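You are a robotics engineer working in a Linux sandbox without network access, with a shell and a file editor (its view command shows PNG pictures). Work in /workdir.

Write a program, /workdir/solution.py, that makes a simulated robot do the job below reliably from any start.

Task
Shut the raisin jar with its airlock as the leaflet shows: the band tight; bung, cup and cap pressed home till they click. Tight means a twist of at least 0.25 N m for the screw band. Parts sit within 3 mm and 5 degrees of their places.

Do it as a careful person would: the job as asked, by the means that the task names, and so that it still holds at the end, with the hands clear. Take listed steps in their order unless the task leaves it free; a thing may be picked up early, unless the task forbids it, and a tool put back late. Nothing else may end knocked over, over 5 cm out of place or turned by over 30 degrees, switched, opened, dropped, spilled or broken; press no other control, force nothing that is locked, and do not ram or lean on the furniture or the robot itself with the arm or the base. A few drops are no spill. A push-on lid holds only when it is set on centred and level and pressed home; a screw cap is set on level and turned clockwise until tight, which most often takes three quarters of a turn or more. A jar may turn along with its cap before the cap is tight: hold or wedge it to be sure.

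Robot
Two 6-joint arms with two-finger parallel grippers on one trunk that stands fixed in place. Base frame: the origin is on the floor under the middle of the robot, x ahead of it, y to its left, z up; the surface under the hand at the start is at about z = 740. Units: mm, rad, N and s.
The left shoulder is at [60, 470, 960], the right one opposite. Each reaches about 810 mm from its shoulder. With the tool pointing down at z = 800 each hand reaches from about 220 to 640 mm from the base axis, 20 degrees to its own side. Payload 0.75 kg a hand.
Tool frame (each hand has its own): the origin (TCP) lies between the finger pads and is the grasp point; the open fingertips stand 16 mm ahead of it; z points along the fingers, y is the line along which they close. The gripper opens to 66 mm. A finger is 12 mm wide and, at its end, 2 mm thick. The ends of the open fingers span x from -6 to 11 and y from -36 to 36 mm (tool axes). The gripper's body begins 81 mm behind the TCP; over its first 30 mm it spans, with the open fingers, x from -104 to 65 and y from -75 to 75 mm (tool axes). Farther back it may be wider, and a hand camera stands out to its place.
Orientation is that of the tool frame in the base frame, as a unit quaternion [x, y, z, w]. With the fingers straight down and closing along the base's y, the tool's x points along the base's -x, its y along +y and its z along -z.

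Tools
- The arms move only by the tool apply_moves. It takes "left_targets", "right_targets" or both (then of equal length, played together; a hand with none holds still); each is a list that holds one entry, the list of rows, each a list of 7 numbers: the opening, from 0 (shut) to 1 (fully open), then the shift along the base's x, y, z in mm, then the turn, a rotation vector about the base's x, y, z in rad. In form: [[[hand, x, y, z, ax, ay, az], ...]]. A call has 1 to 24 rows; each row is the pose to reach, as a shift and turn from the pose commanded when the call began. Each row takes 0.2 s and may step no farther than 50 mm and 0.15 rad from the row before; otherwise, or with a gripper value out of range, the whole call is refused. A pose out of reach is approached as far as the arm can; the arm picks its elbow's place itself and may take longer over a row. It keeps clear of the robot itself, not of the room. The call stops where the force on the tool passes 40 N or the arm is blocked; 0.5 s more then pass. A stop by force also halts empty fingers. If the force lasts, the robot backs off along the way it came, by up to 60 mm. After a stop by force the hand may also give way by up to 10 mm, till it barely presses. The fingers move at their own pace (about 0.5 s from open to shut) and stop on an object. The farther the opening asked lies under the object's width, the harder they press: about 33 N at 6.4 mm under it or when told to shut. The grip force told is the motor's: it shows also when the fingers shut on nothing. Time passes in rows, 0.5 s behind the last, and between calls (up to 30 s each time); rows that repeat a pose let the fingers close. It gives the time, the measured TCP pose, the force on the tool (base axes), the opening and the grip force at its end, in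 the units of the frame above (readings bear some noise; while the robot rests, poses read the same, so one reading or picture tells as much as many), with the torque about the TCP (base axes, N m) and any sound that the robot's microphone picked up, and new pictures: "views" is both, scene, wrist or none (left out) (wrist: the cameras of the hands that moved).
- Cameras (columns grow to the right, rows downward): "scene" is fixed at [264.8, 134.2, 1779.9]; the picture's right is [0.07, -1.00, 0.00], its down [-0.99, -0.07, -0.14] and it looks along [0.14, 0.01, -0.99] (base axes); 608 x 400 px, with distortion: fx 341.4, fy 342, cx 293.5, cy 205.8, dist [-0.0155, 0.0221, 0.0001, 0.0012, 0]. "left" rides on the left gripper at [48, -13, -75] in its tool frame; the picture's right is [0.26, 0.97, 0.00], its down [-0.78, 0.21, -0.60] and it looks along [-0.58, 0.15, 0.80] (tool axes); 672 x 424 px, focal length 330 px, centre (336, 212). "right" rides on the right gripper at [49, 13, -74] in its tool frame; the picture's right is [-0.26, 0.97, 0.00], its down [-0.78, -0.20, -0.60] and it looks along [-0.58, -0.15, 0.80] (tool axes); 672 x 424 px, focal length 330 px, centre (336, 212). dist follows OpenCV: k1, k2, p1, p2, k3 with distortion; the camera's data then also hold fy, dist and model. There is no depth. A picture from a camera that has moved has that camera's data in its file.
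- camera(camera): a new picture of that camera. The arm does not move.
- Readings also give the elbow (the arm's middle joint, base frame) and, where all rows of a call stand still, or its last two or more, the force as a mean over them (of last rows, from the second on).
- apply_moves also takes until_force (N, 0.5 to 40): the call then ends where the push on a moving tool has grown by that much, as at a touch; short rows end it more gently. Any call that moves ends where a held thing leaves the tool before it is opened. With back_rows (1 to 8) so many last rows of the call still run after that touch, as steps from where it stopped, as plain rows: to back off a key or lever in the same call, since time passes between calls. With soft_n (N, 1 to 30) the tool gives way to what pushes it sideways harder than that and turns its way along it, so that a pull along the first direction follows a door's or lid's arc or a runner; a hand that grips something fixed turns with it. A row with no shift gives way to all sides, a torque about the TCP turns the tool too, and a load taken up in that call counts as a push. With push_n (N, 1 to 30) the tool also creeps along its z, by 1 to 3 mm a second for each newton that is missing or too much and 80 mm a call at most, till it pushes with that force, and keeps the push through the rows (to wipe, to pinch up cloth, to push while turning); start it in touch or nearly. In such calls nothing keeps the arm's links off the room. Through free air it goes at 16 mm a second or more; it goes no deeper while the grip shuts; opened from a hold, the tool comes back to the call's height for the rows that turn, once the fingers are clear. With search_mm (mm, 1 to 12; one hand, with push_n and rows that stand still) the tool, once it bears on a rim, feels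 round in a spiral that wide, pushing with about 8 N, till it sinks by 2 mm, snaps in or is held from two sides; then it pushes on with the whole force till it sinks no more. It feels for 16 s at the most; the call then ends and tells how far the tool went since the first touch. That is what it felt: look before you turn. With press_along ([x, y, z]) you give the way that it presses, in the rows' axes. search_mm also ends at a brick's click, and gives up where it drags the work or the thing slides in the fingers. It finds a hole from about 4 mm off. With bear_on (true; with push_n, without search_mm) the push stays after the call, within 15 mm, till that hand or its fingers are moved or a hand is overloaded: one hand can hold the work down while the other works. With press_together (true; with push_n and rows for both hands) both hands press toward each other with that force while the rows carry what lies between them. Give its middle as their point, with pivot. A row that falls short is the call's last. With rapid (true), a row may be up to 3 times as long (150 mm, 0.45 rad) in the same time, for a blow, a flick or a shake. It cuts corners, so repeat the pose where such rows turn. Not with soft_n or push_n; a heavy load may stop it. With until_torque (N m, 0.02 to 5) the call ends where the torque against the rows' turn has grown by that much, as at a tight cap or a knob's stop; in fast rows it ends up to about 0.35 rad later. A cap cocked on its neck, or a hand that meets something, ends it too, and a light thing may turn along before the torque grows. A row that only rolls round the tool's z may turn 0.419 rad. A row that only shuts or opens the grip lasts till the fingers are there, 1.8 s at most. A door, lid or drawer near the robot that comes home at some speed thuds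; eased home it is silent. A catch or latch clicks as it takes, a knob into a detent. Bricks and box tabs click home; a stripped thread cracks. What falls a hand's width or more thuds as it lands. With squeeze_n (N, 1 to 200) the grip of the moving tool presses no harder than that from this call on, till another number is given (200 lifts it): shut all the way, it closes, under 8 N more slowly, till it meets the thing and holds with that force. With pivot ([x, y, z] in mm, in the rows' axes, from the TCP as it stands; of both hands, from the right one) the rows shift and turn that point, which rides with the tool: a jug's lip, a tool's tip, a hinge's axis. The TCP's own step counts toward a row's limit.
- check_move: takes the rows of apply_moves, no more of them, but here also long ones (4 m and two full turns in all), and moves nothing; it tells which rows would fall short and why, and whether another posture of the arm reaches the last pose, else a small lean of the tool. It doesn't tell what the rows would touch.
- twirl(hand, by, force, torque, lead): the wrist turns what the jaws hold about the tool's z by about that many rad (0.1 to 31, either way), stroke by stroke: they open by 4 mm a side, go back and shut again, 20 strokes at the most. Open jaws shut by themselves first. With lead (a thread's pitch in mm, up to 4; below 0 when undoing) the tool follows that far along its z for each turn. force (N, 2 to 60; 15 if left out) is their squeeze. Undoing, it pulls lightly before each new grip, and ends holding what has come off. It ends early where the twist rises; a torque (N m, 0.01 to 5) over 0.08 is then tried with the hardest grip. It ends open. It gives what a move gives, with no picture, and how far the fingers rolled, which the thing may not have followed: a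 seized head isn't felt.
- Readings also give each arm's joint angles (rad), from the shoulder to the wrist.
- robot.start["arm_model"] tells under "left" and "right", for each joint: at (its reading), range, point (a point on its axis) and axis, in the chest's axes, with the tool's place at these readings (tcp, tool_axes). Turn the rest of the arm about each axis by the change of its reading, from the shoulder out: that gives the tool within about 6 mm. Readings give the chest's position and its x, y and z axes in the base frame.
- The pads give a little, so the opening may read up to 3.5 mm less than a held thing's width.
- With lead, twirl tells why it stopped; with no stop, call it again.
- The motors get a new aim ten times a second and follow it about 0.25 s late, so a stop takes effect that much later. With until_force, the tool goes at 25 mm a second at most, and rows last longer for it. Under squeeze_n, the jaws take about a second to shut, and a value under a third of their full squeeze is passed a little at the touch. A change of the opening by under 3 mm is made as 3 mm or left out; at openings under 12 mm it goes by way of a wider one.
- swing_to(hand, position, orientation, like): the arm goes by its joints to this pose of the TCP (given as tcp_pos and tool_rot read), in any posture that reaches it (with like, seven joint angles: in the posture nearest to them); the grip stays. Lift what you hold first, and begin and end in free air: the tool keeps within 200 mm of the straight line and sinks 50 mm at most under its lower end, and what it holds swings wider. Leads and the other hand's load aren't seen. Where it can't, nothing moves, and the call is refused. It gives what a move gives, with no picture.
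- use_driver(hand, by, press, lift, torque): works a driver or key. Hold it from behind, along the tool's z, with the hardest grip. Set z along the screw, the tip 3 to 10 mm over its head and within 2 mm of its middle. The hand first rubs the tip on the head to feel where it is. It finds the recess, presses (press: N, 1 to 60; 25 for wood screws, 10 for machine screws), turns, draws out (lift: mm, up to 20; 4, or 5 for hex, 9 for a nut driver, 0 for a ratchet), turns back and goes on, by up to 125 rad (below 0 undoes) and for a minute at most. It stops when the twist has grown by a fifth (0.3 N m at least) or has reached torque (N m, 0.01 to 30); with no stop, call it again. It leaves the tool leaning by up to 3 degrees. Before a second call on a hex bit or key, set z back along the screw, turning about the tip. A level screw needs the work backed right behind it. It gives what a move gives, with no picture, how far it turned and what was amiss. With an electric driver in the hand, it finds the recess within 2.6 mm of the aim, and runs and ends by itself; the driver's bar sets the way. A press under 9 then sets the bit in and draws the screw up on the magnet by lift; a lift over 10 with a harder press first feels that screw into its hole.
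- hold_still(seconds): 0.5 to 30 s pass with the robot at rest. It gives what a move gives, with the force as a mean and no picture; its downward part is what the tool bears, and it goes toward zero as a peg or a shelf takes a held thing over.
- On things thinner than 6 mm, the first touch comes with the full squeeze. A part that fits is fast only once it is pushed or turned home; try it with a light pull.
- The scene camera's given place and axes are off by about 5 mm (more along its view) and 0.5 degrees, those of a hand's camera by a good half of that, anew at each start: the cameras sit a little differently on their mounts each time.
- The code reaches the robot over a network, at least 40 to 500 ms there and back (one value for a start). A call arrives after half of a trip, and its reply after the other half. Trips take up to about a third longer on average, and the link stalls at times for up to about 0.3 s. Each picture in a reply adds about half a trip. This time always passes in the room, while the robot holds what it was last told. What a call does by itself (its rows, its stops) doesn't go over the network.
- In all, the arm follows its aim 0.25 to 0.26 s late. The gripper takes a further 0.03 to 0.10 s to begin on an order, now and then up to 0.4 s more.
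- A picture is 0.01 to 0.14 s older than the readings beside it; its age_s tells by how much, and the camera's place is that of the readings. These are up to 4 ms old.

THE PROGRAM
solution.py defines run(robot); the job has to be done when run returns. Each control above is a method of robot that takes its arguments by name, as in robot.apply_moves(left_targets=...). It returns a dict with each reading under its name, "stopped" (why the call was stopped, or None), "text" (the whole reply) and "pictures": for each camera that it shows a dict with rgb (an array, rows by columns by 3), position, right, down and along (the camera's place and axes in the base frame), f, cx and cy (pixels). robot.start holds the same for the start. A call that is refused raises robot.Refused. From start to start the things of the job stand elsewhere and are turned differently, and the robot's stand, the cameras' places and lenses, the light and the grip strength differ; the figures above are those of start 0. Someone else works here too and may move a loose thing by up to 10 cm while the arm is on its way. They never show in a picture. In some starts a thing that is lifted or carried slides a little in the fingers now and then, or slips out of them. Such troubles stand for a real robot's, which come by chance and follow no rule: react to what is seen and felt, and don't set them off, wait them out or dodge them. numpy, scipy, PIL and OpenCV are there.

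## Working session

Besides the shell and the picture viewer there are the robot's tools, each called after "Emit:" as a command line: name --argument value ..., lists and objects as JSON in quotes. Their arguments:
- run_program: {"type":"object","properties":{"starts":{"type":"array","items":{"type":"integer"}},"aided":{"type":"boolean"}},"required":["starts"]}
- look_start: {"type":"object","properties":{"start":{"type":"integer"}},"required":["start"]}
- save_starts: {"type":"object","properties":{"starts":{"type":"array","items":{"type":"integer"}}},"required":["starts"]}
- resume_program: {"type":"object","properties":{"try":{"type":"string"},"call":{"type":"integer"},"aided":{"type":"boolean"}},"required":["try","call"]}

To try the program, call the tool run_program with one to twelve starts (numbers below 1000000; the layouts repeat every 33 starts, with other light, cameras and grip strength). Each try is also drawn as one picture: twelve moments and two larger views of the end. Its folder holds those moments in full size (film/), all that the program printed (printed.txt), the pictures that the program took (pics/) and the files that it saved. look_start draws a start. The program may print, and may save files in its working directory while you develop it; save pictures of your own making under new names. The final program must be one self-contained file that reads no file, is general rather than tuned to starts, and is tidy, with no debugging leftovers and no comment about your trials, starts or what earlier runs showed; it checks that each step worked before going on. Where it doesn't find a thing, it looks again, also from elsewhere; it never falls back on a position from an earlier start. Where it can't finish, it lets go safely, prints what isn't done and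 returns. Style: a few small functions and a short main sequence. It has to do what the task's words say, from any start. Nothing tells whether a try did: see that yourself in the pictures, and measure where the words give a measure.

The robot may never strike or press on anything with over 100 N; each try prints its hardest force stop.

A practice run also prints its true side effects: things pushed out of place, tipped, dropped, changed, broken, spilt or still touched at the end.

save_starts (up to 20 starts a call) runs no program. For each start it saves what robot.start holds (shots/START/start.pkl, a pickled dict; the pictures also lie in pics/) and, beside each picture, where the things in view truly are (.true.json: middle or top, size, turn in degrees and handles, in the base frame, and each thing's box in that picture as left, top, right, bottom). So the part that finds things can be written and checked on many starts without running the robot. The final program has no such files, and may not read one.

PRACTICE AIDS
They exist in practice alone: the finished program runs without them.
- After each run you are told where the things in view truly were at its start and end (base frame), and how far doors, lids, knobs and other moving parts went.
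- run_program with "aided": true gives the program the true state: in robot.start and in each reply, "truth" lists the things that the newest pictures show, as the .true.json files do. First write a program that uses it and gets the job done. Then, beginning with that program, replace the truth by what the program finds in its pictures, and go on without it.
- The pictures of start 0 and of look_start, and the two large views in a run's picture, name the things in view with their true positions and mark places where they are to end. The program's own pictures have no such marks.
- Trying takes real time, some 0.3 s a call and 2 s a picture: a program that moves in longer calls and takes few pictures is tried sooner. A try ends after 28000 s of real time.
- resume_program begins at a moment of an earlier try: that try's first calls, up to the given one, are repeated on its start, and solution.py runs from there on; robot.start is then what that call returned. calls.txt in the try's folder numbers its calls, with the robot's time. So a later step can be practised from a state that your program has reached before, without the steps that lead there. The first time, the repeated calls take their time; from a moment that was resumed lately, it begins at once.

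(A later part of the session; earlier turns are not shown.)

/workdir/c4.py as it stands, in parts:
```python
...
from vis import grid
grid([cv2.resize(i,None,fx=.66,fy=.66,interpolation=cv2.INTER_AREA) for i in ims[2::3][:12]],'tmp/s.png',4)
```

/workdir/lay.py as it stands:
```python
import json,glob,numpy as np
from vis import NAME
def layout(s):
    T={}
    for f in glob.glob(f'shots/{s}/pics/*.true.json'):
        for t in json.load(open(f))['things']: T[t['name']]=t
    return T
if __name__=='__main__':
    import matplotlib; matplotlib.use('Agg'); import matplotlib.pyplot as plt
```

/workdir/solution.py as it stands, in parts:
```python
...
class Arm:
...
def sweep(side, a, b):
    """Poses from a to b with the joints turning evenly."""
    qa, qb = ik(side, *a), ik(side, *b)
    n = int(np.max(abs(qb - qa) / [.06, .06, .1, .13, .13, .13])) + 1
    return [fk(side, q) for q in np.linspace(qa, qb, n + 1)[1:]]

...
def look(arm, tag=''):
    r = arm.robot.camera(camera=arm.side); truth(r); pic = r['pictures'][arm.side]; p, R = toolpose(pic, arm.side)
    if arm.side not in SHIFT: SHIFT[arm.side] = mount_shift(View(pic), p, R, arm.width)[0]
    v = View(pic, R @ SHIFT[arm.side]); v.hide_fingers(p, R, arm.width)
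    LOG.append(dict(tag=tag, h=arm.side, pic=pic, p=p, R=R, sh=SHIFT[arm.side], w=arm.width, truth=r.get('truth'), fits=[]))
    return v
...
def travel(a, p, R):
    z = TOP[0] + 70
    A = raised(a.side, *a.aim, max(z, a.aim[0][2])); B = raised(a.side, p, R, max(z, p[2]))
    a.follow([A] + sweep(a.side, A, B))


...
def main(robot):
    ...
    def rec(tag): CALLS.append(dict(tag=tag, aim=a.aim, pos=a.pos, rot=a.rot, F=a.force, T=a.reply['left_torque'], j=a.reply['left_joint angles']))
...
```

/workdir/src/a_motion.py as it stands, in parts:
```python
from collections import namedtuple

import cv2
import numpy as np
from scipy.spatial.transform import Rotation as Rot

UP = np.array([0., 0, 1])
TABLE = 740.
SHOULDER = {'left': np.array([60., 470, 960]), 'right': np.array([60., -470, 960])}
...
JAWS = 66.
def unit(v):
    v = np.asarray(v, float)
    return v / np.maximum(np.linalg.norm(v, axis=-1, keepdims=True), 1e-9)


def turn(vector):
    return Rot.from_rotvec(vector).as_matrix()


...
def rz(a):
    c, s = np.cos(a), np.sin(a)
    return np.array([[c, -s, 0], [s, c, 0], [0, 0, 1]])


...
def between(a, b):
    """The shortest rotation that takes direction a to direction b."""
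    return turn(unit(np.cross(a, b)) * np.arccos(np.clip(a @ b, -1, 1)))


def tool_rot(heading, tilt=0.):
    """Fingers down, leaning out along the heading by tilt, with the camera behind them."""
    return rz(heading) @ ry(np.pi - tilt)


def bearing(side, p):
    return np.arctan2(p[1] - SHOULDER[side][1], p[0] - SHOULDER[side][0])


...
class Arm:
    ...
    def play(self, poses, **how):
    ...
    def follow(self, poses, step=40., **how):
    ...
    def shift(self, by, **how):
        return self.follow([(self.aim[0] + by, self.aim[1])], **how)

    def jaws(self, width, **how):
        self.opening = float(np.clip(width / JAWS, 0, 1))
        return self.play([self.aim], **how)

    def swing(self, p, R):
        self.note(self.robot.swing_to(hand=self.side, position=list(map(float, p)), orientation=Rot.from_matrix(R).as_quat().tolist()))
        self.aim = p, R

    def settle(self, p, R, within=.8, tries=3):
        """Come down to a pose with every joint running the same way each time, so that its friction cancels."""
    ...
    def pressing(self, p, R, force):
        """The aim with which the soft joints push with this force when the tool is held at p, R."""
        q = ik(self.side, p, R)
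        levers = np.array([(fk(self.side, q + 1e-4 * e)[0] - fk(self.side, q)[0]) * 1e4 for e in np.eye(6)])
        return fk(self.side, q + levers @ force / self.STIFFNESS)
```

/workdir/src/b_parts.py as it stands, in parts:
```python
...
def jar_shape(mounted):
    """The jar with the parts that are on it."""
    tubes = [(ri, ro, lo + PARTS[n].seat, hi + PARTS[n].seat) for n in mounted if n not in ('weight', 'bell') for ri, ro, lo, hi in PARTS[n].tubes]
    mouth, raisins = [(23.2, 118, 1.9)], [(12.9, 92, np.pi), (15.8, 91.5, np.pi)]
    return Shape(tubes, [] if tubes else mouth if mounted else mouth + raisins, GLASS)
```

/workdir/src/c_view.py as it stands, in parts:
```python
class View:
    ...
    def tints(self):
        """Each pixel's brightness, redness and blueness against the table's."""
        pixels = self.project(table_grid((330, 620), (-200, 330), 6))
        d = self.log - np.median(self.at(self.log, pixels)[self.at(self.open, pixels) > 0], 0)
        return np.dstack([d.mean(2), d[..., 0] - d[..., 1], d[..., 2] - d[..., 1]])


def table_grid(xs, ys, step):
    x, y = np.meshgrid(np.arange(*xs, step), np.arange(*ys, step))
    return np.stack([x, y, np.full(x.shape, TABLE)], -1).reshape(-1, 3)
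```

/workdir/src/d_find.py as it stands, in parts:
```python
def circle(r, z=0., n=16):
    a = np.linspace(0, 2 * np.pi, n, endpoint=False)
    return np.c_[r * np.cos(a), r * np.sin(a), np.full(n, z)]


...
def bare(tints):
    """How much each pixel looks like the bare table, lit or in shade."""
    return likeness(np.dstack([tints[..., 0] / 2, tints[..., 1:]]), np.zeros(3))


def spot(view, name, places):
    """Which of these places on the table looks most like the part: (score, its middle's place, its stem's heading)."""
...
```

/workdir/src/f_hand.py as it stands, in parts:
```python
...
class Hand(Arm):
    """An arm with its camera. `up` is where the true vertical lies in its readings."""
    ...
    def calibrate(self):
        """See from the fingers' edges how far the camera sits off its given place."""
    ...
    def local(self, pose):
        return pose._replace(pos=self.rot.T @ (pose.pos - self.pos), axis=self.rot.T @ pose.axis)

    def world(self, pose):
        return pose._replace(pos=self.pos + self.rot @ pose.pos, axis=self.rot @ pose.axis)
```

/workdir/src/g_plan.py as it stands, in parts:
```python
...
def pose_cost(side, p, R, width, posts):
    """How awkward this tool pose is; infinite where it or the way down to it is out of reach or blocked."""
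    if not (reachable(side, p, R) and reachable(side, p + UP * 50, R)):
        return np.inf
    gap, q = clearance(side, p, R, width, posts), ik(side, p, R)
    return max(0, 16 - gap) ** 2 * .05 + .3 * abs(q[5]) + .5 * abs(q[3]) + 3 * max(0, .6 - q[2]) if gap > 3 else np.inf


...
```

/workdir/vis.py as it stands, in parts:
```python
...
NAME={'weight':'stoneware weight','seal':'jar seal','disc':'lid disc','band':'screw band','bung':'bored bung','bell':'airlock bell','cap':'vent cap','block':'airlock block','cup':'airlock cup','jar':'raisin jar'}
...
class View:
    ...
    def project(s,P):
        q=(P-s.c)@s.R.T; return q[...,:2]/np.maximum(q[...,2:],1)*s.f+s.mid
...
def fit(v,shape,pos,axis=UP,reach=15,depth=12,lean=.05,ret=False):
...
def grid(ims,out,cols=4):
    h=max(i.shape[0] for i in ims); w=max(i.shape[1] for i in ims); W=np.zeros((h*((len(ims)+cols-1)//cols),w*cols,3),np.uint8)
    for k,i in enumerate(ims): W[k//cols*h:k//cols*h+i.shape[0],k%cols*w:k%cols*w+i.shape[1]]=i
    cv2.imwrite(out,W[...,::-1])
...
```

```bash
cd /workdir; cat > src/h_bench.py <<'E'


class Setback(Exception):
    """A step didn't work, and has to be begun again."""


def lying(name, place, heading, up=UP):
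    """The pose of a part that rests at this place on the table."""
    stem = unit(np.cross(rz(heading)[:, 1], up))
    return Pose(place + 38 * stem + 16 * up, -stem) if name == 'cup' else Pose(place, up)


def centre(name, pose):
    return np.r_[(pose.pos + 38 * pose.axis * (name == 'cup'))[:2], TABLE]


class Bench:
    """What is known of the table: where things lie, what is on the jar, and where the top is bare."""
    PLACES = table_grid((170, 760), (-400, 420), 3)

    def __init__(self, robot):
        self.robot, self.hands = robot, [Hand(robot, side) for side in SHOULDER]
        self.things, self.mounted, self.decoys = {}, [], []
        for hand in self.hands:
            hand.swing(*self.rest(hand))
            hand.parked = True
            hand.calibrate()

    def rest(self, hand):
        s = np.sign(SHOULDER[hand.side][1])
        return np.array([300., 560 * s, 1040]), tool_rot(.3 * s, .3)

    def park(self):
        for hand in self.hands:
            if not hand.parked:
                travel(hand, *self.rest(hand), self.posts())
                hand.swing(*self.rest(hand))
                hand.parked = True

    def survey(self):
        """With the arms out of the way, find everything that is still on the table."""
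        self.park()
        view = View(self.robot.camera(camera='scene')['pictures']['scene'])
        self.cells = table_grid((130, 800), (-450, 470), 8)
        pixels = view.project(self.cells)
        self.bare = view.at(bare(view.tints()) * view.open, pixels) > .2
        for name in PARTS:
            if name not in self.mounted and not (name == 'jar' and self.mounted):
                score, place, heading = spot(view, name, self.PLACES)
                self.things[name] = lying(name, place, heading)._replace(quality=score)

    def posts(self, but=None):
        """What stands in the way, as upright posts (x, y, radius, top)."""
        rows = []
        for name, pose in self.things.items():
            if name == 'jar':
                top = max([118] + [PARTS[n].seat + PARTS[n].tubes[-1][3] for n in self.mounted])
                tiers = [(0, 41, 98), (0, 31, min(top, 133)), (0, 20, top)]
            else:
                tiers = [(z, 17, 32) for z in (8, 34, 60)] if name == 'cup' else [(0, PARTS[name].radius, PARTS[name].tubes[-1][3])]
            if name != but and name not in self.mounted:
                rows += [[*(pose.pos + z * pose.axis)[:2], r, TABLE + h] for z, r, h in tiers]
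        if but:
            gap = np.linalg.norm(self.cells - centre(but, self.things[but]), axis=1) - PARTS[but].radius
            rows += [[x, y, 3, TABLE + 18] for x, y, _ in self.cells[~self.bare & (gap > 22) & (gap < 50)]]
        return np.array(rows + [[0, 0, 1, 0]])

    def vacant(self, places, radius, ignore=()):
        """Which places have bare table all round, but for the things named."""
        taken = ~self.bare
        for name in ignore:
            taken &= np.linalg.norm(self.cells - centre(name, self.things[name]), axis=1) > PARTS[name].radius + .4 * PARTS[name].height + 8
        return cKDTree(self.cells[taken]).query(places)[0] > radius
E
cat > src/i_grasp.py <<'E'


Grip = namedtuple('Grip', 'height width opening release squeeze point', defaults=((2, 0, 14),))
GRIPS = {'jar': Grip(111, 53.3, 66, 66, 200), 'weight': Grip(16, 14.6, 40, 24, 20), 'seal': Grip(4.5, 7.6, 24, 15, 15, (2, -23, 14)),
         'disc': Grip(14, 24.9, 46, 40, 20), 'band': Grip(9, 60.2, 66, 66, 200, (0, 0, 14)), 'bung': Grip(14, 24.7, 46, 40, 200),
         'cup': Grip(44, 31, 54, 46, 200, (2, 0, 9)), 'bell': Grip(23, 18.5, 40, 26, 15), 'cap': Grip(5, 37.5, 60, 54, 200),
         'block': Grip(9, 47, 66, 62, 20)}
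Grasp = namedtuple('Grasp', 'hand rot')
SPINS = np.radians(np.arange(0, 360, 15))


def shape_of(bench, name):
    return jar_shape(bench.mounted) if name == 'jar' else Shape(PARTS[name].tubes)


def grip_at(hand, name, pose, R):
    """Where the TCP has to be to grip the part with the tool turned so."""
    grip = GRIPS[name]
    return pose.pos + grip.height * pose.axis - R @ (grip.point * np.array([1, 1 if hand.side == 'left' else -1, 1]))


def grasps(bench, name, steepest):
    """The ways to take a part off the table, the easiest first, each with the part's pose in the tool's frame."""
    pose, posts, found = bench.things[name], bench.posts(name), []
    for tilt in np.radians([0, 8, 16, 24, 32, 39, 45, -8, -16, -24]):
        if name == 'cup':
            turns = [(roll, turn(roll * pose.axis) @ tool_rot(np.arctan2(-pose.axis[1], -pose.axis[0]), tilt)) for roll in np.arange(-3, 4) * .17]
        else:
            turns = [(0, tool_rot(spin, tilt)) for spin in SPINS]
        for hand in bench.hands if tilt <= steepest else ():
            for roll, R in turns:
                p = grip_at(hand, name, pose, R)
                cost = pose_cost(hand.side, p, R, GRIPS[name].opening, posts) + 6 * abs(tilt) * (1 + (tilt < 0)) + 8 * abs(roll)
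                cost += .008 * np.linalg.norm(bench.things['jar'].pos - SHOULDER[hand.side])
                if cost < np.inf:
                    found.append((cost, Grasp(hand, R), Pose(R.T @ (pose.pos - p), R.T @ pose.axis)))
    return [each[1:] for each in sorted(found, key=lambda each: each[0])]


def best_spin(hand, held, R, target, width, posts):
    """The tool's best turn about the vertical for bringing the held part to the target, or None."""
    turns = [rz(spin) @ R for spin in SPINS]
    costs = [pose_cost(hand.side, target - R @ held.pos, R, width, posts) for R in turns]
    return turns[np.argmin(costs)] if min(costs) < np.inf else None


def upright(hand, name, held, R, bench):
    """The tool's turn that stands the held part upright over the jar, or None."""
    seat = bench.things['jar'].pos + UP * (PARTS[name].seat + (15 if name in ('weight', 'bell') else 0))
    return best_spin(hand, held, between(R @ held.axis, UP) @ R, seat, GRIPS[name].release, bench.posts('jar'))


def sight(bench, hand, name):
    """The part's pose as the hand's camera sees it near its known place."""
    view, near = hand.look(), centre(name, bench.things[name])
    score, place, heading = spot(view, name, table_grid(near[0] + np.array([-40, 41]), near[1] + np.array([-40, 41]), 2))
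    if score > .15:
        pose = fit(view, shape_of(bench, name), lying(name, place, heading, hand.up), 14, 20., .1 if name == 'cup' else .04)
        if pose.quality > .2:
            return pose
    raise Setback(f'the {name} is not where it was')


def reach_for(bench, hand, name, pose, R):
    """Bring the open fingers round the part, and give its pose as last seen."""
    shape, grip = shape_of(bench, name), GRIPS[name]
    clear = 12 if name not in ('band', 'cup') else 24
    for _ in range(3):
        hand.settle(grip_at(hand, name, pose, R) + clear * hand.up, R, 1.2, 2)
        pose = fit(hand.look(), shape, pose, 4, 3., .02)
        error = grip_at(hand, name, pose, hand.rot) - hand.pos
        if np.linalg.norm(np.cross(error, hand.up)) < 1.8:
            break
    if hand.shift(error, step=4, until_force=12)['stopped']:
        raise Setback(f'the fingers met something by the {name}')
    return fit(hand.look(), shape, pose, 2, 1.5, .02)


def grip(hand, name, pose):
    """Shut the fingers on the part. They centre it and square it up between them."""
    held = hand.local(pose)
    hand.jaws(0, squeeze_n=GRIPS[name].squeeze)
    if abs(hand.width - GRIPS[name].width) > 3.5:
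        hand.jaws(GRIPS[name].opening)
        raise Setback(f'the fingers missed the {name}')
    middle, axis = held.pos + GRIPS[name].height * held.axis, unit(held.axis * [1, 0, 1])
    middle[1] = GRIPS[name].point[1] * (1 if hand.side == 'left' else -1)
    hand.held = name, Pose(middle - GRIPS[name].height * axis, axis)


def pick(bench, name, grasp):
    """Take hold of a part that is on the table."""
    hand, known = grasp.hand, bench.things[name]
    hand.parked = False
    hand.jaws(GRIPS[name].opening)
    over = grip_at(hand, name, known, grasp.rot) + UP * 50
    travel(hand, over, grasp.rot, bench.posts())
    hand.settle(over, grasp.rot, 3, 1)
    pose = sight(bench, hand, name)
    if name == 'cup':
        if pose.axis @ known.axis < .9:
            bench.things[name] = known._replace(pos=known.pos + 38 * (known.axis - pose.axis), axis=pose.axis)
            raise Setback('the cup lies another way')
    elif PARTS[name].radius > 20:
        hand.up = unit(hand.up + 2 * pose.axis)
    grip(hand, name, reach_for(bench, hand, name, pose, between(known.axis, pose.axis) @ grasp.rot))


def lower(hand, depth):
    """Go straight down by so much, or till the hand meets something."""
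    return hand.shift(-hand.up * depth, step=3, until_force=5)


def let_go(hand, name):
    hand.jaws(GRIPS[name].release)
    hand.held = None
    hand.shift(hand.up * 60, step=12)


def carry(bench, hand, R, target):
    """Lift the held part and bring it to the target, turned so."""
    name, held = hand.held
    hand.shift(hand.up * 45, step=15)
    travel(hand, target - R @ held.pos, R, bench.posts(name))
    hand.settle(target - R @ held.pos, R, 3, 1)
    if abs(hand.width - GRIPS[name].width) > 3.5:
        hand.held = None
        raise Setback(f'the {name} slipped out of the fingers')


def set_aside(bench, name, places):
    """Move a part to the first of these places that is free and in reach."""
    pose = bench.things[name]
    places = places[bench.vacant(places, PARTS[name].radius + 30, [name])]
    for place in places[:60]:
        for grasp, held in grasps(bench, name, 1)[:12]:
            target = place + UP * (pose.pos[2] - TABLE)
            R = best_spin(grasp.hand, held, grasp.rot, target, GRIPS[name].release, bench.posts(name))
            if R is not None:
                pick(bench, name, grasp)
                carry(bench, grasp.hand, R, target + UP * 25)
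                lower(grasp.hand, 50)
                return let_go(grasp.hand, name)
    raise Setback(f'there is no room for the {name}')
E
cat > src/j_steps.py <<'E'


def distance(side, places):
    return np.linalg.norm((places - SHOULDER[side])[..., :2], axis=-1)


def from_line(places, a, b):
    """How far places lie from the stretch between a and b."""
    t = np.clip(((places - a) * (b - a)).sum(-1) / (((b - a) ** 2).sum(-1) + 1e-9), 0, 1)
    return np.linalg.norm(places - a - t[..., None] * (b - a), axis=-1)


def jar_site(bench):
    """Where the jar should stand, so that a hand can screw the band from straight above: (place, hand, things in the way)."""
    jar, names = bench.things['jar'].pos, [n for n in bench.things if n != 'jar']
    places = np.vstack([jar, table_grid((260, 600), (-300, 300), 10)])
    cost = .012 * np.linalg.norm(places - jar, axis=1) + 100 * ~bench.vacant(places, 60, bench.things)
    in_way = {}
    for name in names:
        at, radius = centre(name, bench.things[name]), PARTS[name].radius
        in_way[name] = (from_line(at, jar, places) < radius + 52) | (np.linalg.norm(places - at, axis=1) < radius + 68)
        in_way[name][0] = False
        lean = np.min([np.maximum(distance(s, places) - 540, distance(s, at) - 585) for s in SHOULDER], 0)
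        cost += 2.5 * in_way[name] + (name != 'block') * np.clip(lean / 100, 0, 2) ** 2 / 2
    costs = [cost + 100 * ((distance(s, places) > 540) | (distance(s, jar) > 700)) + .015 * abs(distance(s, places) - 470) for s in SHOULDER]
    side, i = np.unravel_index(np.argmin(costs), np.shape(costs))
    return places[i], bench.hands[side], [n for n in names if in_way[n][i]]


def handy_places(bench, name, side, lane):
    """Places for a part in easy reach of an arm and clear of the jar's lane, the nearest first."""
    places = table_grid((200, 620), (-340, 340), 12)
    places = places[(from_line(places, *lane) > PARTS[name].radius + 95) & (distance(side, places) > 300)]
    return places[np.argsort(np.linalg.norm(places - centre(name, bench.things[name]), axis=1) + 4 * np.maximum(distance(side, places) - 570, 0))]


def bring_jar(bench):
    """Slide the jar to where a hand can work on it from straight above."""
    site, hand, in_way = jar_site(bench)
    jar, bench.screwer = bench.things['jar'], hand
    if in_way:
        set_aside(bench, in_way[0], handy_places(bench, in_way[0], hand.side, (jar.pos, site)))
    elif distance(hand.side, jar.pos) > 548:
        posts = bench.posts('jar')
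        grasp = next(g for g, held in grasps(bench, 'jar', 1) if g.hand is hand and pose_cost(hand.side, site - g.rot @ held.pos, g.rot, JAWS, posts) < np.inf)
        pick(bench, 'jar', grasp)
        hand.shift(hand.up * 30, step=6)
        hand.shift(between(UP, hand.up) @ (site - jar.pos), step=10)
        lower(hand, 50)
        let_go(hand, 'jar')
    else:
        return True


def mouth(bench):
    """The height of the top of what is on the jar."""
    return max([118] + [PARTS[n].seat + PARTS[n].tubes[-1][3] for n in bench.mounted])


def see_jar(bench, hand, view, guess=None):
    """The jar's pose in this hand's readings, found afresh or checked against a guess."""
    shape = jar_shape(bench.mounted)
    if guess:
        return fit(view, shape, guess, 1.5, 1.5, .01)
    jar = fit(view, shape, Pose(bench.things['jar'].pos + 118 * (UP - hand.up), hand.up), 24, 30., .04)
    if jar.quality < .2:
        raise Setback('the jar is not where it was')
    hand.up = unit(hand.up + 2 * jar.axis)
    return jar


def see_held(hand, view, reach):
    name, held = hand.held
    pose = fit(view, Shape(PARTS[name].tubes), hand.world(held), reach, 1.5, .02)
    hand.held, view.solids = (name, hand.local(pose)), [(PARTS[name].tubes, pose)]
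    return pose


def insert(bench, hand, R):
    """Bring the held part over the jar, line it up by sight and lower it into its seat."""
    name, above = hand.held[0], mouth(bench) + 7
    aside = R[:, 1] * [1, 1, 0] * (-62 if hand.side == 'left' else 62) * (-1 if name == 'seal' else 1)
    carry(bench, hand, R, bench.things['jar'].pos + UP * (above + 22) + aside)
    view = hand.look()
    see_held(hand, view, 3)
    jar = see_jar(bench, hand, view)
    for attempt in range(6):
        for _ in range(4):
            held = hand.held[1]
            R = between(R @ held.axis, jar.axis) @ R
            hand.settle(jar.pos + above * jar.axis - R @ held.pos, R, .7, 3)
            view = hand.look()
            pose, jar = see_held(hand, view, 1.5), see_jar(bench, hand, view, jar)
            error = jar.pos + ENTER[name] * jar.axis - pose.pos
            if np.linalg.norm(np.cross(error, jar.axis)) < 1.2:
                break
        hand.shift(error - jar.axis * (name != 'bell') * 2, step=3, until_force=5)
        high = (hand.world(hand.held[1]).pos - jar.pos) @ jar.axis - ENTER[name]
        if high < PLAY[name]:
            return jar
        hand.shift(hand.up * 25, step=10)
    raise Setback(f'the {name} does not go in')


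ENTER = dict(weight=92, seal=112, disc=115, band=112, bung=125.5, cup=133, bell=190, cap=200)
PLAY = dict(weight=8, seal=3, disc=3, band=9, bung=7, cup=8, bell=8, cap=7)


def press(hand, forces):
    """Push straight down, harder each time, till a click is heard."""
    (p, R), start, clicked = hand.aim, hand.pos, False
    for force in forces:
        here = p + hand.up * ((hand.pos - start) @ hand.up)
        clicked = 'click' in hand.follow([hand.pressing(here, R, -force * hand.up)], step=2.5)['text']
        if clicked:
            break
    hand.follow([(p + hand.up * ((hand.pos - start) @ hand.up + 7), R)], step=5)
    return clicked


def mount(bench, name):
    """Take a part from the table and put it in its place on the jar."""
    for grasp, held in grasps(bench, name, 1 if name == 'cup' else .57)[:60]:
        R = upright(grasp.hand, name, held, grasp.rot, bench)
        if R is not None:
            break
    else:
        return set_aside(bench, name, handy_places(bench, name, bench.screwer.side, (bench.things['jar'].pos,) * 2))
    hand = grasp.hand
    pick(bench, name, grasp)
    jar = insert(bench, hand, R)
    if name in ('bung', 'cup', 'cap'):
        press(hand, (12, 18, 24, 29, 33))
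    if name == 'band':
        press(hand, (10,))
    let_go(hand, name)
    hand.jaws(JAWS)
    fit(hand.look(), Shape(PARTS[name].tubes), Pose(jar.pos + PARTS[name].seat * jar.axis, jar.axis), 8, 10., .05)
    bench.mounted.append(name)
    return True


def screw(bench):
    """Turn the band clockwise, pressing the jar on the table, till it is tight."""
    hand, shape = bench.screwer, Shape(PARTS['band'].tubes)
    hand.parked = False
    hand.jaws(JAWS)
    band = Pose(bench.things['jar'].pos + UP * 112, hand.up)
    R = tool_rot(bearing(hand.side, band.pos))
    travel(hand, band.pos + UP * 65, R, bench.posts())
    for stroke in range(6):
        R = between(UP, band.axis) @ tool_rot(bearing(hand.side, band.pos)) @ rz(-2.7)
        over = grip_at(hand, 'band', band, R) + 45 * hand.up
        hand.follow(sweep(hand.side, hand.aim, (over + UP * 15, R)))
        hand.swing(over + UP * 15, R)
        hand.settle(over, R, 3, 1)
        band = fit(hand.look(), shape, band, 20 if stroke == 0 else 8, 20., .04)
        hand.up = band.axis
        band = reach_for(bench, hand, 'band', band, between(R[:, 2], -band.axis) @ R)
        grip(hand, 'band', band)
        (p, R), start = hand.aim, hand.pos
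        p1, R1 = hand.pressing(p, R, -24 * hand.up)
        hand.follow([(p1, R1)], step=3)
        for part in range(3):
            p1, R1 = hand.aim
            reply = hand.play([(p1 - hand.up * .4 * a, R1 @ rz(a)) for a in np.arange(1, 13) * .15], until_torque=.4)
            if reply['stopped']:
                break
        if not reply['stopped']:
            hand.follow([(p + hand.up * ((hand.pos - start) @ hand.up + 7), R @ rz(5.4))], step=5)
        let_go(hand, 'band')
        if reply['stopped']:
            return True


def run(robot):
    bench = Bench(robot)
    steps = [bring_jar] + [partial(mount, name=n) for n in ('weight', 'seal', 'disc', 'band')] + [screw]
    for step in steps + [partial(mount, name=n) for n in ('bung', 'cup', 'bell', 'cap')]:
        for _ in range(5):
            try:
                bench.survey()
                if step(bench):
                    break
            except Setback as why:
                print(why)
                if any(hand.held for hand in bench.hands):
                    return
        else:
            return
    bench.park()
E
python3 - <<'E'
s=open('/workdir/src/a_motion.py').read()
s=s.replace("from collections import namedtuple\n","from collections import namedtuple\nfrom functools import partial\n").replace("from scipy.spatial.transform","from scipy.spatial import cKDTree\nfrom scipy.spatial.transform")
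open('/workdir/src/a_motion.py','w').write(s)
E
cat > harness.py <<'E'
"""dev only: records every call, replays a record, logs the solution's functions"""
import pickle, os, sys, time, traceback, numpy as np, cv2
from vis import NAME
np.set_printoptions(precision=1, suppress=True, linewidth=220)
class Done(BaseException): pass
def pack(r):
    r = dict(r); r['pictures'] = {k: dict(p, rgb=cv2.imencode('.png', p['rgb'], [cv2.IMWRITE_PNG_COMPRESSION, 1])[1]) for k, p in (r.get('pictures') or {}).items()}; return r
def unpack(r):
    r = dict(r); r['pictures'] = {k: dict(p, rgb=cv2.imdecode(p['rgb'], 1)) for k, p in r['pictures'].items()}; return r
def load(path):
    out = []
    with open(path, 'rb') as f:
        while True:
            try: out.append(pickle.load(f))
            except Exception: return out
class Proxy:
    def __init__(s, robot, tape=None, upto=0, strict=True):
        s.robot, s.n, s.tape, s.upto, s.T, s.strict = robot, 0, tape, upto, {}, strict
        s.Refused = robot.Refused if robot else type('Refused', (Exception,), {})
        s.start = unpack(tape[0][2]) if tape else robot.start
        s.rec = open('tape.pkl', 'wb') if robot else None; s.out = open('out.txt', 'w') if robot else open('/workdir/tmp/out.txt', 'w'); s.keep('start', {}, s.start)
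    def keep(s, name, k, r):
        if s.rec: pickle.dump((name, k, pack(r)), s.rec); s.rec.flush()
        for t in r.get('truth') or []: s.T[t['name']] = t
    def say(s, *a): print(f'[{s.n}]', *a, file=s.out, flush=True)
    def tr(s, n):
        t = s.T.get(NAME[n]); return f"<{n} {t['centre'][0]:.0f},{t['centre'][1]:.0f} z{t['foot_top_z'][0]:.0f}-{t['foot_top_z'][1]:.0f} yaw{t['yaw']:.0f} tilt{t['tilt']}>" if t else ''
    def __getattr__(s, name):
        def call(**k):
            s.n += 1
            if s.tape and s.n <= s.upto:
                if s.n >= len(s.tape): raise Done
                n0, k0, r = s.tape[s.n]; r = unpack(r)
                if n0 != name or k0.keys() != k.keys(): s.say('DIVERGED', n0, name); raise Done
                for key in k:
                    if 'targets' in key and (np.shape(k0[key]) != np.shape(k[key]) or abs(np.array(k0[key]) - k[key]).max() > .3): s.say('differs')
            elif s.robot is None: raise Done
            else: r = getattr(s.robot, name)(**k)
            s.keep(name, k, r); return r
        return call
def watch(G, P):
    say = P.say; G['VIEWS'] = []
    def wrap(owner, name, after=None, before=None):
        f = owner[name] if isinstance(owner, dict) else getattr(owner, name)
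        def g(*a, **k):
            if before: before(*a, **k)
            r = f(*a, **k)
            if after: after(r, *a, **k)
            return r
        owner.__setitem__(name, g) if isinstance(owner, dict) else setattr(owner, name, g)
    def named(shape):
        for n, p in G['PARTS'].items():
            if p.tubes and list(shape.tubes) == list(p.tubes): return n
        return 'jar'
    def fitted(r, view, shape, guess, reach, *a, **k):
        n = named(shape); top = 118 * (n == 'jar'); at = lambda p: p.pos + top * p.axis
        say(f'  fit {n} r{reach}', at(r), 'd', at(r) - at(guess), 'ax', np.degrees(r.axis[:2]) if r.axis[2] > .9 else r.axis.round(2).tolist(), f'q{r.quality:.2f}', P.tr(n))
        if not G['VIEWS'] or G['VIEWS'][-1][1] is not view: G['VIEWS'].append((P.n, view, []))
        if P.robot is None: G['VIEWS'][-1][2].append((n, G['outline'](view, shape, r)[0], r))
        else: G['VIEWS'].clear()
    def played(r, arm, poses, **how):
        extra = {k: v for k, v in r.items() if not k.startswith(('left', 'right', 'chest')) and k not in ('time_s', 'text', 'stopped', 'truth', 'pictures', 'stops so far')}
        who = sys._getframe(2).f_code.co_name; who2 = sys._getframe(3).f_code.co_name
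        if how or r['stopped'] or extra or who2 in ('press', 'screw', 'stroke'):
            say(f"  {who}/{who2} t{r['time_s']}", arm.pos, 'aim', arm.aim[0], 'F', arm.force, 'T', r[arm.side + '_torque'], f"w{arm.width} q5 {r[arm.side + '_joint angles'][-1]:.2f}", how or '', (r['stopped'] or '')[:90], extra or '')
    def settled(r, arm, p, R, *a, **k): say(f"  settle t{r['time_s']} err", arm.pos - p, f"{np.degrees(np.linalg.norm(G['rotvec'](arm.rot @ R.T))):.1f}deg")
    def surveyed(r, b, *a):
        say('survey', ' '.join(f"{n}:{p.quality:.2f}" + (f"({np.linalg.norm(G['centre'](n, p)[:2] - P.T[NAME[n]]['centre'][:2]):.0f})" if NAME[n] in P.T else '') for n, p in b.things.items() if n not in b.mounted), *[P.tr(n) for n in ['jar'] + b.mounted[-2:]])
    wrap(G, 'fit', fitted); wrap(G['Arm'], 'play', played); wrap(G['Arm'], 'settle', settled); wrap(G['Bench'], 'survey', surveyed)
    wrap(G['Hand'], 'calibrate', lambda r, h: say('calibrate', h.side, r, h.askew))
    wrap(G, 'spot', lambda r, v, n, pl: len(pl) < 9999 and say('  spot', n, f'{r[0]:.2f}', r[1], f'{np.degrees(r[2]):.0f}'))
    wrap(G, 'pick', None, lambda b, n, g: say('PICK', n, g.hand.side, 'q', np.round(G['ik'](g.hand.side, G['grip_at'](g.hand, n, b.things[n], g.rot), g.rot), 2).tolist(), f'tilt {np.degrees(np.arccos(-g.rot[2, 2])):.0f}'))
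    wrap(G, 'jar_site', lambda r, b: say('site', b.things['jar'].pos, '->', r[0], r[1].side, r[2]))
    wrap(G, 'grip', lambda r, h, n, p: say('  held', h.held[1].pos, np.degrees(h.held[1].axis)))
    for f in ('insert', 'screw', 'set_aside', 'press', 'let_go', 'stroke', 'seated', 'reseat'):
        if f in G: wrap(G, f, lambda r, *a, f=f, **k: f in ('press', 'screw', 'seated') and say(f, '->', r), lambda *a, f=f, **k: say(f.upper(), *[x for x in a if isinstance(x, str)]))
    init = G['Setback'].__init__
    G['Setback'].__init__ = lambda s, why: (say('SETBACK', why), Exception.__init__(s, why))[1]
def drive(G, main, robot, resume=None):
    P = Proxy(robot, load(f'/workdir/runs/{resume[0]}/tape.pkl'), resume[1]) if resume else Proxy(robot)
    watch(G, P)
    try: main(P)
    except Done: pass
    except Exception: P.say(traceback.format_exc()); print(traceback.format_exc()[-600:])
    P.say('END', *[P.tr(n) for n in NAME]); return P
E
cat > build.sh <<'E'
#!/bin/bash
# build.sh final | dev | resume RUN CALL
cd /workdir; cat src/[a-z]_*.py > tmp/clean.py; cp tmp/clean.py solution.py
[ "$1" = final ] && exit
[ -f src/zz.py ] && cat src/zz.py >> solution.py
R=None; [ "$1" = resume ] && R="('$2', $3)"
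cat >> solution.py <<F


import sys; sys.path.insert(0, '/workdir')
import harness
_run = run
def run(robot): harness.drive(globals(), _run, robot, $R)
F
E
chmod +x build.sh; cat > replay.py <<'E'
"""replay.py RUN [from to cols scale] : offline replay with the run's own code; draws the fits of calls from..to into tmp/s.png"""
import sys,harness,cv2,numpy as np
from vis import grid
run=sys.argv[1]; src=open(f'runs/{run}/solution.py').read().split('import sys; sys.path.insert')[0]; G={}; exec(src,G)
sel=[int(x) for x in sys.argv[2].split(',')] if ',' in sys.argv[2] else range(int(sys.argv[2].split('-')[0]),int(sys.argv[2].split('-')[-1])+1)
cols=int(sys.argv[3]) if len(sys.argv)>3 else 4; sc=float(sys.argv[4]) if len(sys.argv)>4 else .6
G['spot']=G['spot']; P=harness.drive(G,G['run'],None,(run,max(sel))); ims=[]
for n,v,fits in G['VIEWS']:
    if n in sel:
        im=cv2.resize(v.rgb,None,fx=2,fy=2,interpolation=cv2.INTER_CUBIC)
        for k,(name,Pt,r) in enumerate(fits):
            for q in (v.project(Pt)+.5)*2-.5: cv2.circle(im,tuple(np.int32(q*16)),18,[(255,0,255),(0,255,255),(0,255,0)][k%3],-1,cv2.LINE_AA,4)
        im=im[::-1,::-1][250:,250:1100]; im=cv2.resize(im,None,fx=sc*.78,fy=sc*.78,interpolation=cv2.INTER_AREA); cv2.putText(im,f"{n} "+' '.join(f'{a}:{r.quality:.2f}' for a,_,r in fits),(3,14),0,.5,(255,255,0)); ims.append(im)
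grid(ims,'tmp/s.png',cols)
E
cat > off.py <<'E'
import pickle,sys,time,numpy as np
exec(open('tmp/clean.py').read())
from lay import layout; from vis import NAME
class Fake:
    def __init__(s,st): s.start=st
L=pickle.load(open('runs/007_start3/log.pkl','rb')); print(L[0]['cam'])
b=Bench.__new__(Bench); S=pickle.load(open('shots/3/start.pkl','rb')); b.robot=Fake(S); b.robot.camera=lambda camera:L[0]['r']; b.hands=[Hand(b.robot,s) for s in SHOULDER]; b.things,b.mounted={},[]
for h in b.hands: h.parked=True
t=time.time(); b.survey(); print(time.time()-t,{n:(p.pos.round(),round(p.quality,2)) for n,p in b.things.items()})
t=time.time(); print(jar_site(b),time.time()-t)
for n in GRIPS:
    t=time.time(); g=grasps(b,n,1); print(n,len(g),time.time()-t, g[0][0].hand.side, None if n in('jar','block') else upright(g[0][0].hand,n,g[0][1],g[0][0].rot,b) is not None)
E
./build.sh dev; python3 off.py
```

```text
scene
1.3653106689453125 {'jar': (array([419., -49., 740.]), np.float64(0.52)), 'weight': (array([362., 173., 740.]), np.float64(0.69)), 'seal': (array([440.,  83., 740.]), np.float64(0.71)), 'disc': (array([347.,  89., 740.]), np.float64(0.83)), 'band': (array([ 329., -157.,  740.]), np.float64(0.94)), 'bung': (array([311.,   8., 740.]), np.float64(0.73)), 'cup': (array([ 472., -168.,  756.]), np.float64(0.44)), 'bell': (array([326., -76., 740.]), np.float64(0.69)), 'cap': (array([560.,  14., 740.]), np.float64(0.9)), 'block': (array([ 500., -124.,  740.]), np.float64(0.76))}
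(array([410., -60., 740.]), <__main__.Hand object at 0x7ffab22d0f50>, []) 0.00739288330078125
jar 181 0.06696271896362305 right None
weight 209 0.08523106575012207 left False
seal 112 0.07402706146240234 left False
disc 217 0.09981346130371094 left False
band 166 0.10823965072631836 right True
bung 225 0.1060323715209961 right True
cup 25 0.05592203140258789 right True
bell 106 0.09797024726867676 right True
cap 14 0.02456212043762207 left False
block 19 0.08128809928894043 right None
```

Emit:
run_program --starts '[0,3,5,6]' --aided true

```text
start 0: the program ran to its end; ended at 81 s after 37 calls; force stops 0; side effects: none; picture: runs/016_start0/film.png
truly, at the start (base frame, mm): raisin jar middle [509.0, 94.0, 799.0], turned 101.0 degrees; stoneware weight middle [362.0, 124.0, 752.0], turned -160.0 degrees; jar seal middle [485.0, 224.0, 745.0], turned 19.0 degrees; lid disc middle [282.0, 154.0, 750.0], turned -154.0 degrees; airlock bell middle [602.0, 130.0, 755.0], turned 21.0 degrees; screw band middle [438.0, -36.0, 750.0], turned -87.0 degrees; bored bung middle [283.0, 54.0, 749.0], turned -125.0 degrees; airlock cup middle [618.0, -35.0, 756.0], turned -40.0 degrees; vent cap middle [349.0, 0.0, 746.0], turned 78.0 degrees; airlock block middle [540.0, -70.0, 750.0], turned -90.0 degrees; dried starter pack middle [335.0, 375.0, 748.0], turned -4.0 degrees; salt pack middle [445.0, 375.0, 748.0], turned 5.0 degrees; malt tin middle [545.0, 380.0, 748.0], turned -90.0 degrees; brown mailer right inner wall middle [401.0, 479.0, 741.0], turned to -0.0 degrees (shut 90.0, open 0.0); brown mailer right wall top middle [401.0, 512.0, 741.0], turned to -0.0 degrees (shut 90.0, open 0.0)
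truly, at the end (base frame, mm): raisin jar middle [509.0, 94.0, 799.0], turned 101.0 degrees; stoneware weight middle [362.0, 124.0, 752.0], turned -160.0 degrees; lid disc middle [282.0, 154.0, 750.0], turned -154.0 degrees; airlock bell middle [602.0, 130.0, 755.0], turned 21.0 degrees; screw band middle [438.0, -36.0, 750.0], turned -87.0 degrees; bored bung middle [283.0, 54.0, 749.0], turned -125.0 degrees; airlock cup middle [618.0, -35.0, 756.0], turned -40.0 degrees; vent cap middle [349.0, 0.0, 746.0], turned 78.0 degrees; airlock block middle [540.0, -70.0, 750.0], turned -90.0 degrees; leaflet middle [789.0, 65.0, 873.0], turned -98.0 degrees; malt tin middle [545.0, 380.0, 748.0], turned -90.0 degrees; salt pack middle [445.0, 375.0, 748.0], turned 5.0 degrees; mill deck middle [490.0, -493.0, 758.0], turned -90.0 degrees; dried starter pack middle [335.0, 375.0, 748.0], turned -4.0 degrees; notched side panel middle [614.0, -502.0, 783.0], turned -90.0 degrees; plain back panel middle [650.0, -502.0, 783.0], turned -90.0 degrees
truly, parts that move: brown mailer right inner wall turns from 90 (shut) to 0 (open) degrees: -0 at the start, -0 to -0 on the way, -0 at the end; brown mailer right wall top turns from 90 (shut) to 0 (open) degrees: -0 at the start, -0 to -0 on the way, -0 at the end; brown mailer right front ear turns from 90 (shut) to 0 (open) degrees: -0 at the start, -0 to -0 on the way, -0 at the end; brown mailer right outer wall turns from 90 (shut) to 0 (open) degrees: -0 at the start, -0 to -0 on the way, -0 at the end; brown mailer front wall turns from 90 (shut) to 0 (open) degrees: 0 at the start, 0 to 0 on the way, 0 at the end
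the jar is not where it was
the jar is not where it was
the jar is not where it was
the jar is not where it was
the jar is not where it was

start 3: the program ran to its end; ended at 157 s after 91 calls; force stops 0; side effects: yeast seal is still touched; yeast seal does not stay where it was left; picture: runs/016_start3/film.png
truly, at the start (base frame, mm): raisin jar middle [404.0, -46.0, 799.0], turned 1.0 degrees; stoneware weight middle [355.0, 179.0, 752.0], turned 122.0 degrees; jar seal middle [431.0, 90.0, 745.0], turned 4.0 degrees; lid disc middle [341.0, 95.0, 750.0], turned -16.0 degrees; airlock bell middle [318.0, -72.0, 755.0], turned -106.0 degrees; screw band middle [321.0, -152.0, 750.0], turned 81.0 degrees; bored bung middle [303.0, 12.0, 749.0], turned 176.0 degrees; airlock cup middle [501.0, -195.0, 756.0], turned -54.0 degrees; vent cap middle [552.0, 19.0, 746.0], turned -99.0 degrees; airlock block middle [490.0, -120.0, 750.0], turned -90.0 degrees; dried starter pack middle [285.0, 325.0, 748.0], turned -4.0 degrees; salt pack middle [395.0, 325.0, 748.0], turned 5.0 degrees; malt tin middle [495.0, 330.0, 748.0], turned -90.0 degrees; leaflet middle [717.0, 22.0, 873.0], turned -93.0 degrees
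truly, at the end (base frame, mm): raisin jar middle [391.0, -61.0, 799.0], turned 1.0 degrees; stoneware weight middle [390.0, -61.0, 844.0], turned 63.0 degrees; jar seal middle [463.0, -28.0, 882.0], turned -15.0 degrees; lid disc middle [341.0, 95.0, 750.0], turned -16.0 degrees; airlock bell middle [318.0, -72.0, 755.0], turned -106.0 degrees; screw band middle [321.0, -152.0, 750.0], turned 81.0 degrees; bored bung middle [303.0, 12.0, 749.0], turned 176.0 degrees; airlock cup middle [501.0, -195.0, 756.0], turned -54.0 degrees; vent cap middle [552.0, 19.0, 746.0], turned -99.0 degrees; airlock block middle [490.0, -120.0, 750.0], turned -90.0 degrees; leaflet middle [717.0, 22.0, 873.0], turned -93.0 degrees; mill deck middle [440.0, -543.0, 758.0], turned -90.0 degrees; notched side panel middle [564.0, -552.0, 783.0], turned -90.0 degrees; malt tin middle [495.0, 330.0, 748.0], turned -90.0 degrees; salt pack middle [395.0, 325.0, 748.0], turned 5.0 degrees; plain back panel middle [600.0, -552.0, 783.0], turned -90.0 degrees
truly, parts that move: brown mailer right front ear turns from 90 (shut) to 0 (open) degrees: -0 at the start, -0 to -0 on the way, -0 at the end; brown mailer front wall turns from 90 (shut) to 0 (open) degrees: 0 at the start, 0 to 0 on the way, 0 at the end; brown mailer right outer wall turns from 90 (shut) to 0 (open) degrees: -0 at the start, -0 to -0 on the way, -0 at the end; brown mailer right wall top turns from 90 (shut) to 0 (open) degrees: -0 at the start, -0 to -0 on the way, -0 at the end; brown mailer right inner wall turns from 90 (shut) to 0 (open) degrees: -0 at the start, -0 to -0 on the way, -0 at the end; brown mailer right back ear turns from 90 (shut) to 0 (open) degrees: 0 at the start, 0 to 0 on the way, 0 at the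 end
the jar is not where it was

start 5: the program ran to its end; ended at 106 s after 46 calls; force stops 0; side effects: none; picture: runs/016_start5/film.png
truly, at the start (base frame, mm): raisin jar middle [520.0, -1.0, 799.0], turned -25.0 degrees; stoneware weight middle [303.0, 13.0, 752.0], turned -163.0 degrees; jar seal middle [416.0, -37.0, 745.0], turned 164.0 degrees; lid disc middle [607.0, 128.0, 750.0], turned -77.0 degrees; airlock bell middle [358.0, -267.0, 755.0], turned 19.0 degrees; screw band middle [364.0, -149.0, 750.0], turned -142.0 degrees; bored bung middle [289.0, -152.0, 749.0], turned 156.0 degrees; airlock cup middle [621.0, -160.0, 756.0], turned 87.0 degrees; vent cap middle [478.0, 106.0, 746.0], turned -93.0 degrees; dried starter pack middle [335.0, 225.0, 748.0], turned -4.0 degrees; salt pack middle [445.0, 225.0, 748.0], turned 5.0 degrees; brown mailer right inner wall middle [401.0, 329.0, 741.0], turned to -0.0 degrees (shut 90.0, open 0.0); airlock block middle [540.0, -220.0, 750.0], turned -90.0 degrees; brown mailer right wall top middle [401.0, 362.0, 741.0], turned to -0.0 degrees (shut 90.0, open 0.0)
truly, at the end (base frame, mm): raisin jar middle [520.0, -1.0, 799.0], turned -25.0 degrees; stoneware weight middle [303.0, 13.0, 752.0], turned -163.0 degrees; jar seal middle [416.0, -37.0, 745.0], turned 164.0 degrees; lid disc middle [607.0, 128.0, 750.0], turned -77.0 degrees; airlock bell middle [358.0, -267.0, 755.0], turned 19.0 degrees; screw band middle [364.0, -149.0, 750.0], turned -142.0 degrees; bored bung middle [289.0, -152.0, 749.0], turned 156.0 degrees; airlock cup middle [621.0, -160.0, 756.0], turned 87.0 degrees; vent cap middle [478.0, 106.0, 746.0], turned -93.0 degrees; leaflet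 middle [782.0, -64.0, 873.0], turned -87.0 degrees; airlock block middle [540.0, -220.0, 750.0], turned -90.0 degrees; salt pack middle [445.0, 225.0, 748.0], turned 5.0 degrees; dried starter pack middle [335.0, 225.0, 748.0], turned -4.0 degrees; mill deck middle [490.0, -642.0, 758.0], turned -90.0 degrees; brown mailer right inner wall middle [401.0, 329.0, 741.0], turned to -0.0 degrees (shut 90.0, open 0.0); notched side panel middle [614.0, -652.0, 783.0], turned -90.0 degrees
truly, parts that move: brown mailer right inner wall turns from 90 (shut) to 0 (open) degrees: -0 at the start, -0 to -0 on the way, -0 at the end; brown mailer right wall top turns from 90 (shut) to 0 (open) degrees: -0 at the start, -0 to -0 on the way, -0 at the end; brown mailer front wall turns from 90 (shut) to 0 (open) degrees: 0 at the start, 0 to 0 on the way, 0 at the end; brown mailer left front ear turns from 90 (shut) to 0 (open) degrees: -0 at the start, -0 to -0 on the way, -0 at the end; brown mailer left outer wall turns from 90 (shut) to 0 (open) degrees: -0 at the start, -0 to -0 on the way, -0 at the end; brown mailer right front ear turns from 90 (shut) to 0 (open) degrees: -0 at the start, -0 to -0 on the way, -0 at the end; brown mailer left wall top turns from 90 (shut) to 0 (open) degrees: -0 at the start, -0 to -0 on the way, -0 at the end; brown mailer left inner wall turns from 90 (shut) to 0 (open) degrees: -0 at the start, -0 to -0 on the way, -0 at the end
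the jar is not where it was
the jar is not where it was
the jar is not where it was
the jar is not where it was
the jar is not where it was

start 6: the program ran to its end; ended at 364 s after 269 calls; force stops 64, the hardest at 68 N; side effects: yeast seal on the floor; yeast weight broken; yeast lid is still touched; yeast lid does not stay where it was left; picture: runs/016_start6/film.png
truly, at the start (base frame, mm): raisin jar middle [486.0, 119.0, 799.0], turned -158.0 degrees; stoneware weight middle [404.0, 302.0, 752.0], turned 63.0 degrees; jar seal middle [485.0, 244.0, 745.0], turned -38.0 degrees; lid disc middle [601.0, 131.0, 750.0], turned -8.0 degrees; airlock bell middle [341.0, -88.0, 755.0], turned 160.0 degrees; screw band middle [423.0, -131.0, 750.0], turned 96.0 degrees; bored bung middle [414.0, 200.0, 749.0], turned -176.0 degrees; airlock cup middle [561.0, 17.0, 756.0], turned -28.0 degrees; vent cap middle [340.0, 58.0, 746.0], turned 57.0 degrees; dried starter pack middle [385.0, 375.0, 748.0], turned -4.0 degrees; airlock block middle [590.0, -70.0, 750.0], turned -90.0 degrees; salt pack middle [495.0, 375.0, 748.0], turned 5.0 degrees
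truly, at the end (base frame, mm): raisin jar middle [316.0, 32.0, 780.0], turned -120.0 degrees; stoneware weight middle [-8748.0, 408.0, -60009.0], turned -4.0 degrees; lid disc middle [427.0, 109.0, 900.0], turned 27.0 degrees; airlock bell middle [341.0, -88.0, 755.0], turned 160.0 degrees; screw band middle [423.0, -131.0, 750.0], turned 96.0 degrees; bored bung middle [400.0, 205.0, 751.0], turned -76.0 degrees; vent cap middle [300.0, -13.0, 746.0], turned 51.0 degrees; airlock block middle [590.0, -70.0, 750.0], turned -90.0 degrees; dried starter pack middle [385.0, 375.0, 748.0], turned -4.0 degrees; salt pack middle [495.0, 375.0, 748.0], turned 5.0 degrees; malt tin middle [595.0, 380.0, 748.0], turned -90.0 degrees; mill deck middle [540.0, -493.0, 758.0], turned -90.0 degrees; leaflet middle [796.0, 139.0, 873.0], turned -97.0 degrees; brown mailer right inner wall middle [451.0, 479.0, 741.0], turned to -0.0 degrees (shut 90.0, open 0.0); brown mailer right wall top middle [451.0, 512.0, 741.0], turned to -0.0 degrees (shut 90.0, open 0.0); notched side panel middle [664.0, -502.0, 783.0], turned -90.0 degrees
truly, parts that move: brown mailer right front ear turns from 90 (shut) to 0 (open) degrees: -0 at the start, -0 to -0 on the way, -0 at the end; brown mailer front wall turns from 90 (shut) to 0 (open) degrees: 0 at the start, 0 to 0 on the way, 0 at the end; brown mailer right outer wall turns from 90 (shut) to 0 (open) degrees: -0 at the start, -0 to -0 on the way, -0 at the end; brown mailer right wall top turns from 90 (shut) to 0 (open) degrees: -0 at the start, -0 to -0 on the way, -0 at the end; brown mailer right inner wall turns from 90 (shut) to 0 (open) degrees: -0 at the start, -0 to -0 on the way, -0 at the end; brown mailer right back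 ear turns from 90 (shut) to 0 (open) degrees: 0 at the start, 0 to 0 on the way, 0 at the end
the fingers missed the weight
the disc is not where it was
the disc is not where it was
  return _methods._mean(a, axis=axis, dtype=dtype,
  ret = um.true_divide(
the disc is not where it was
the fingers met something by the disc
the jar is not where it was
```

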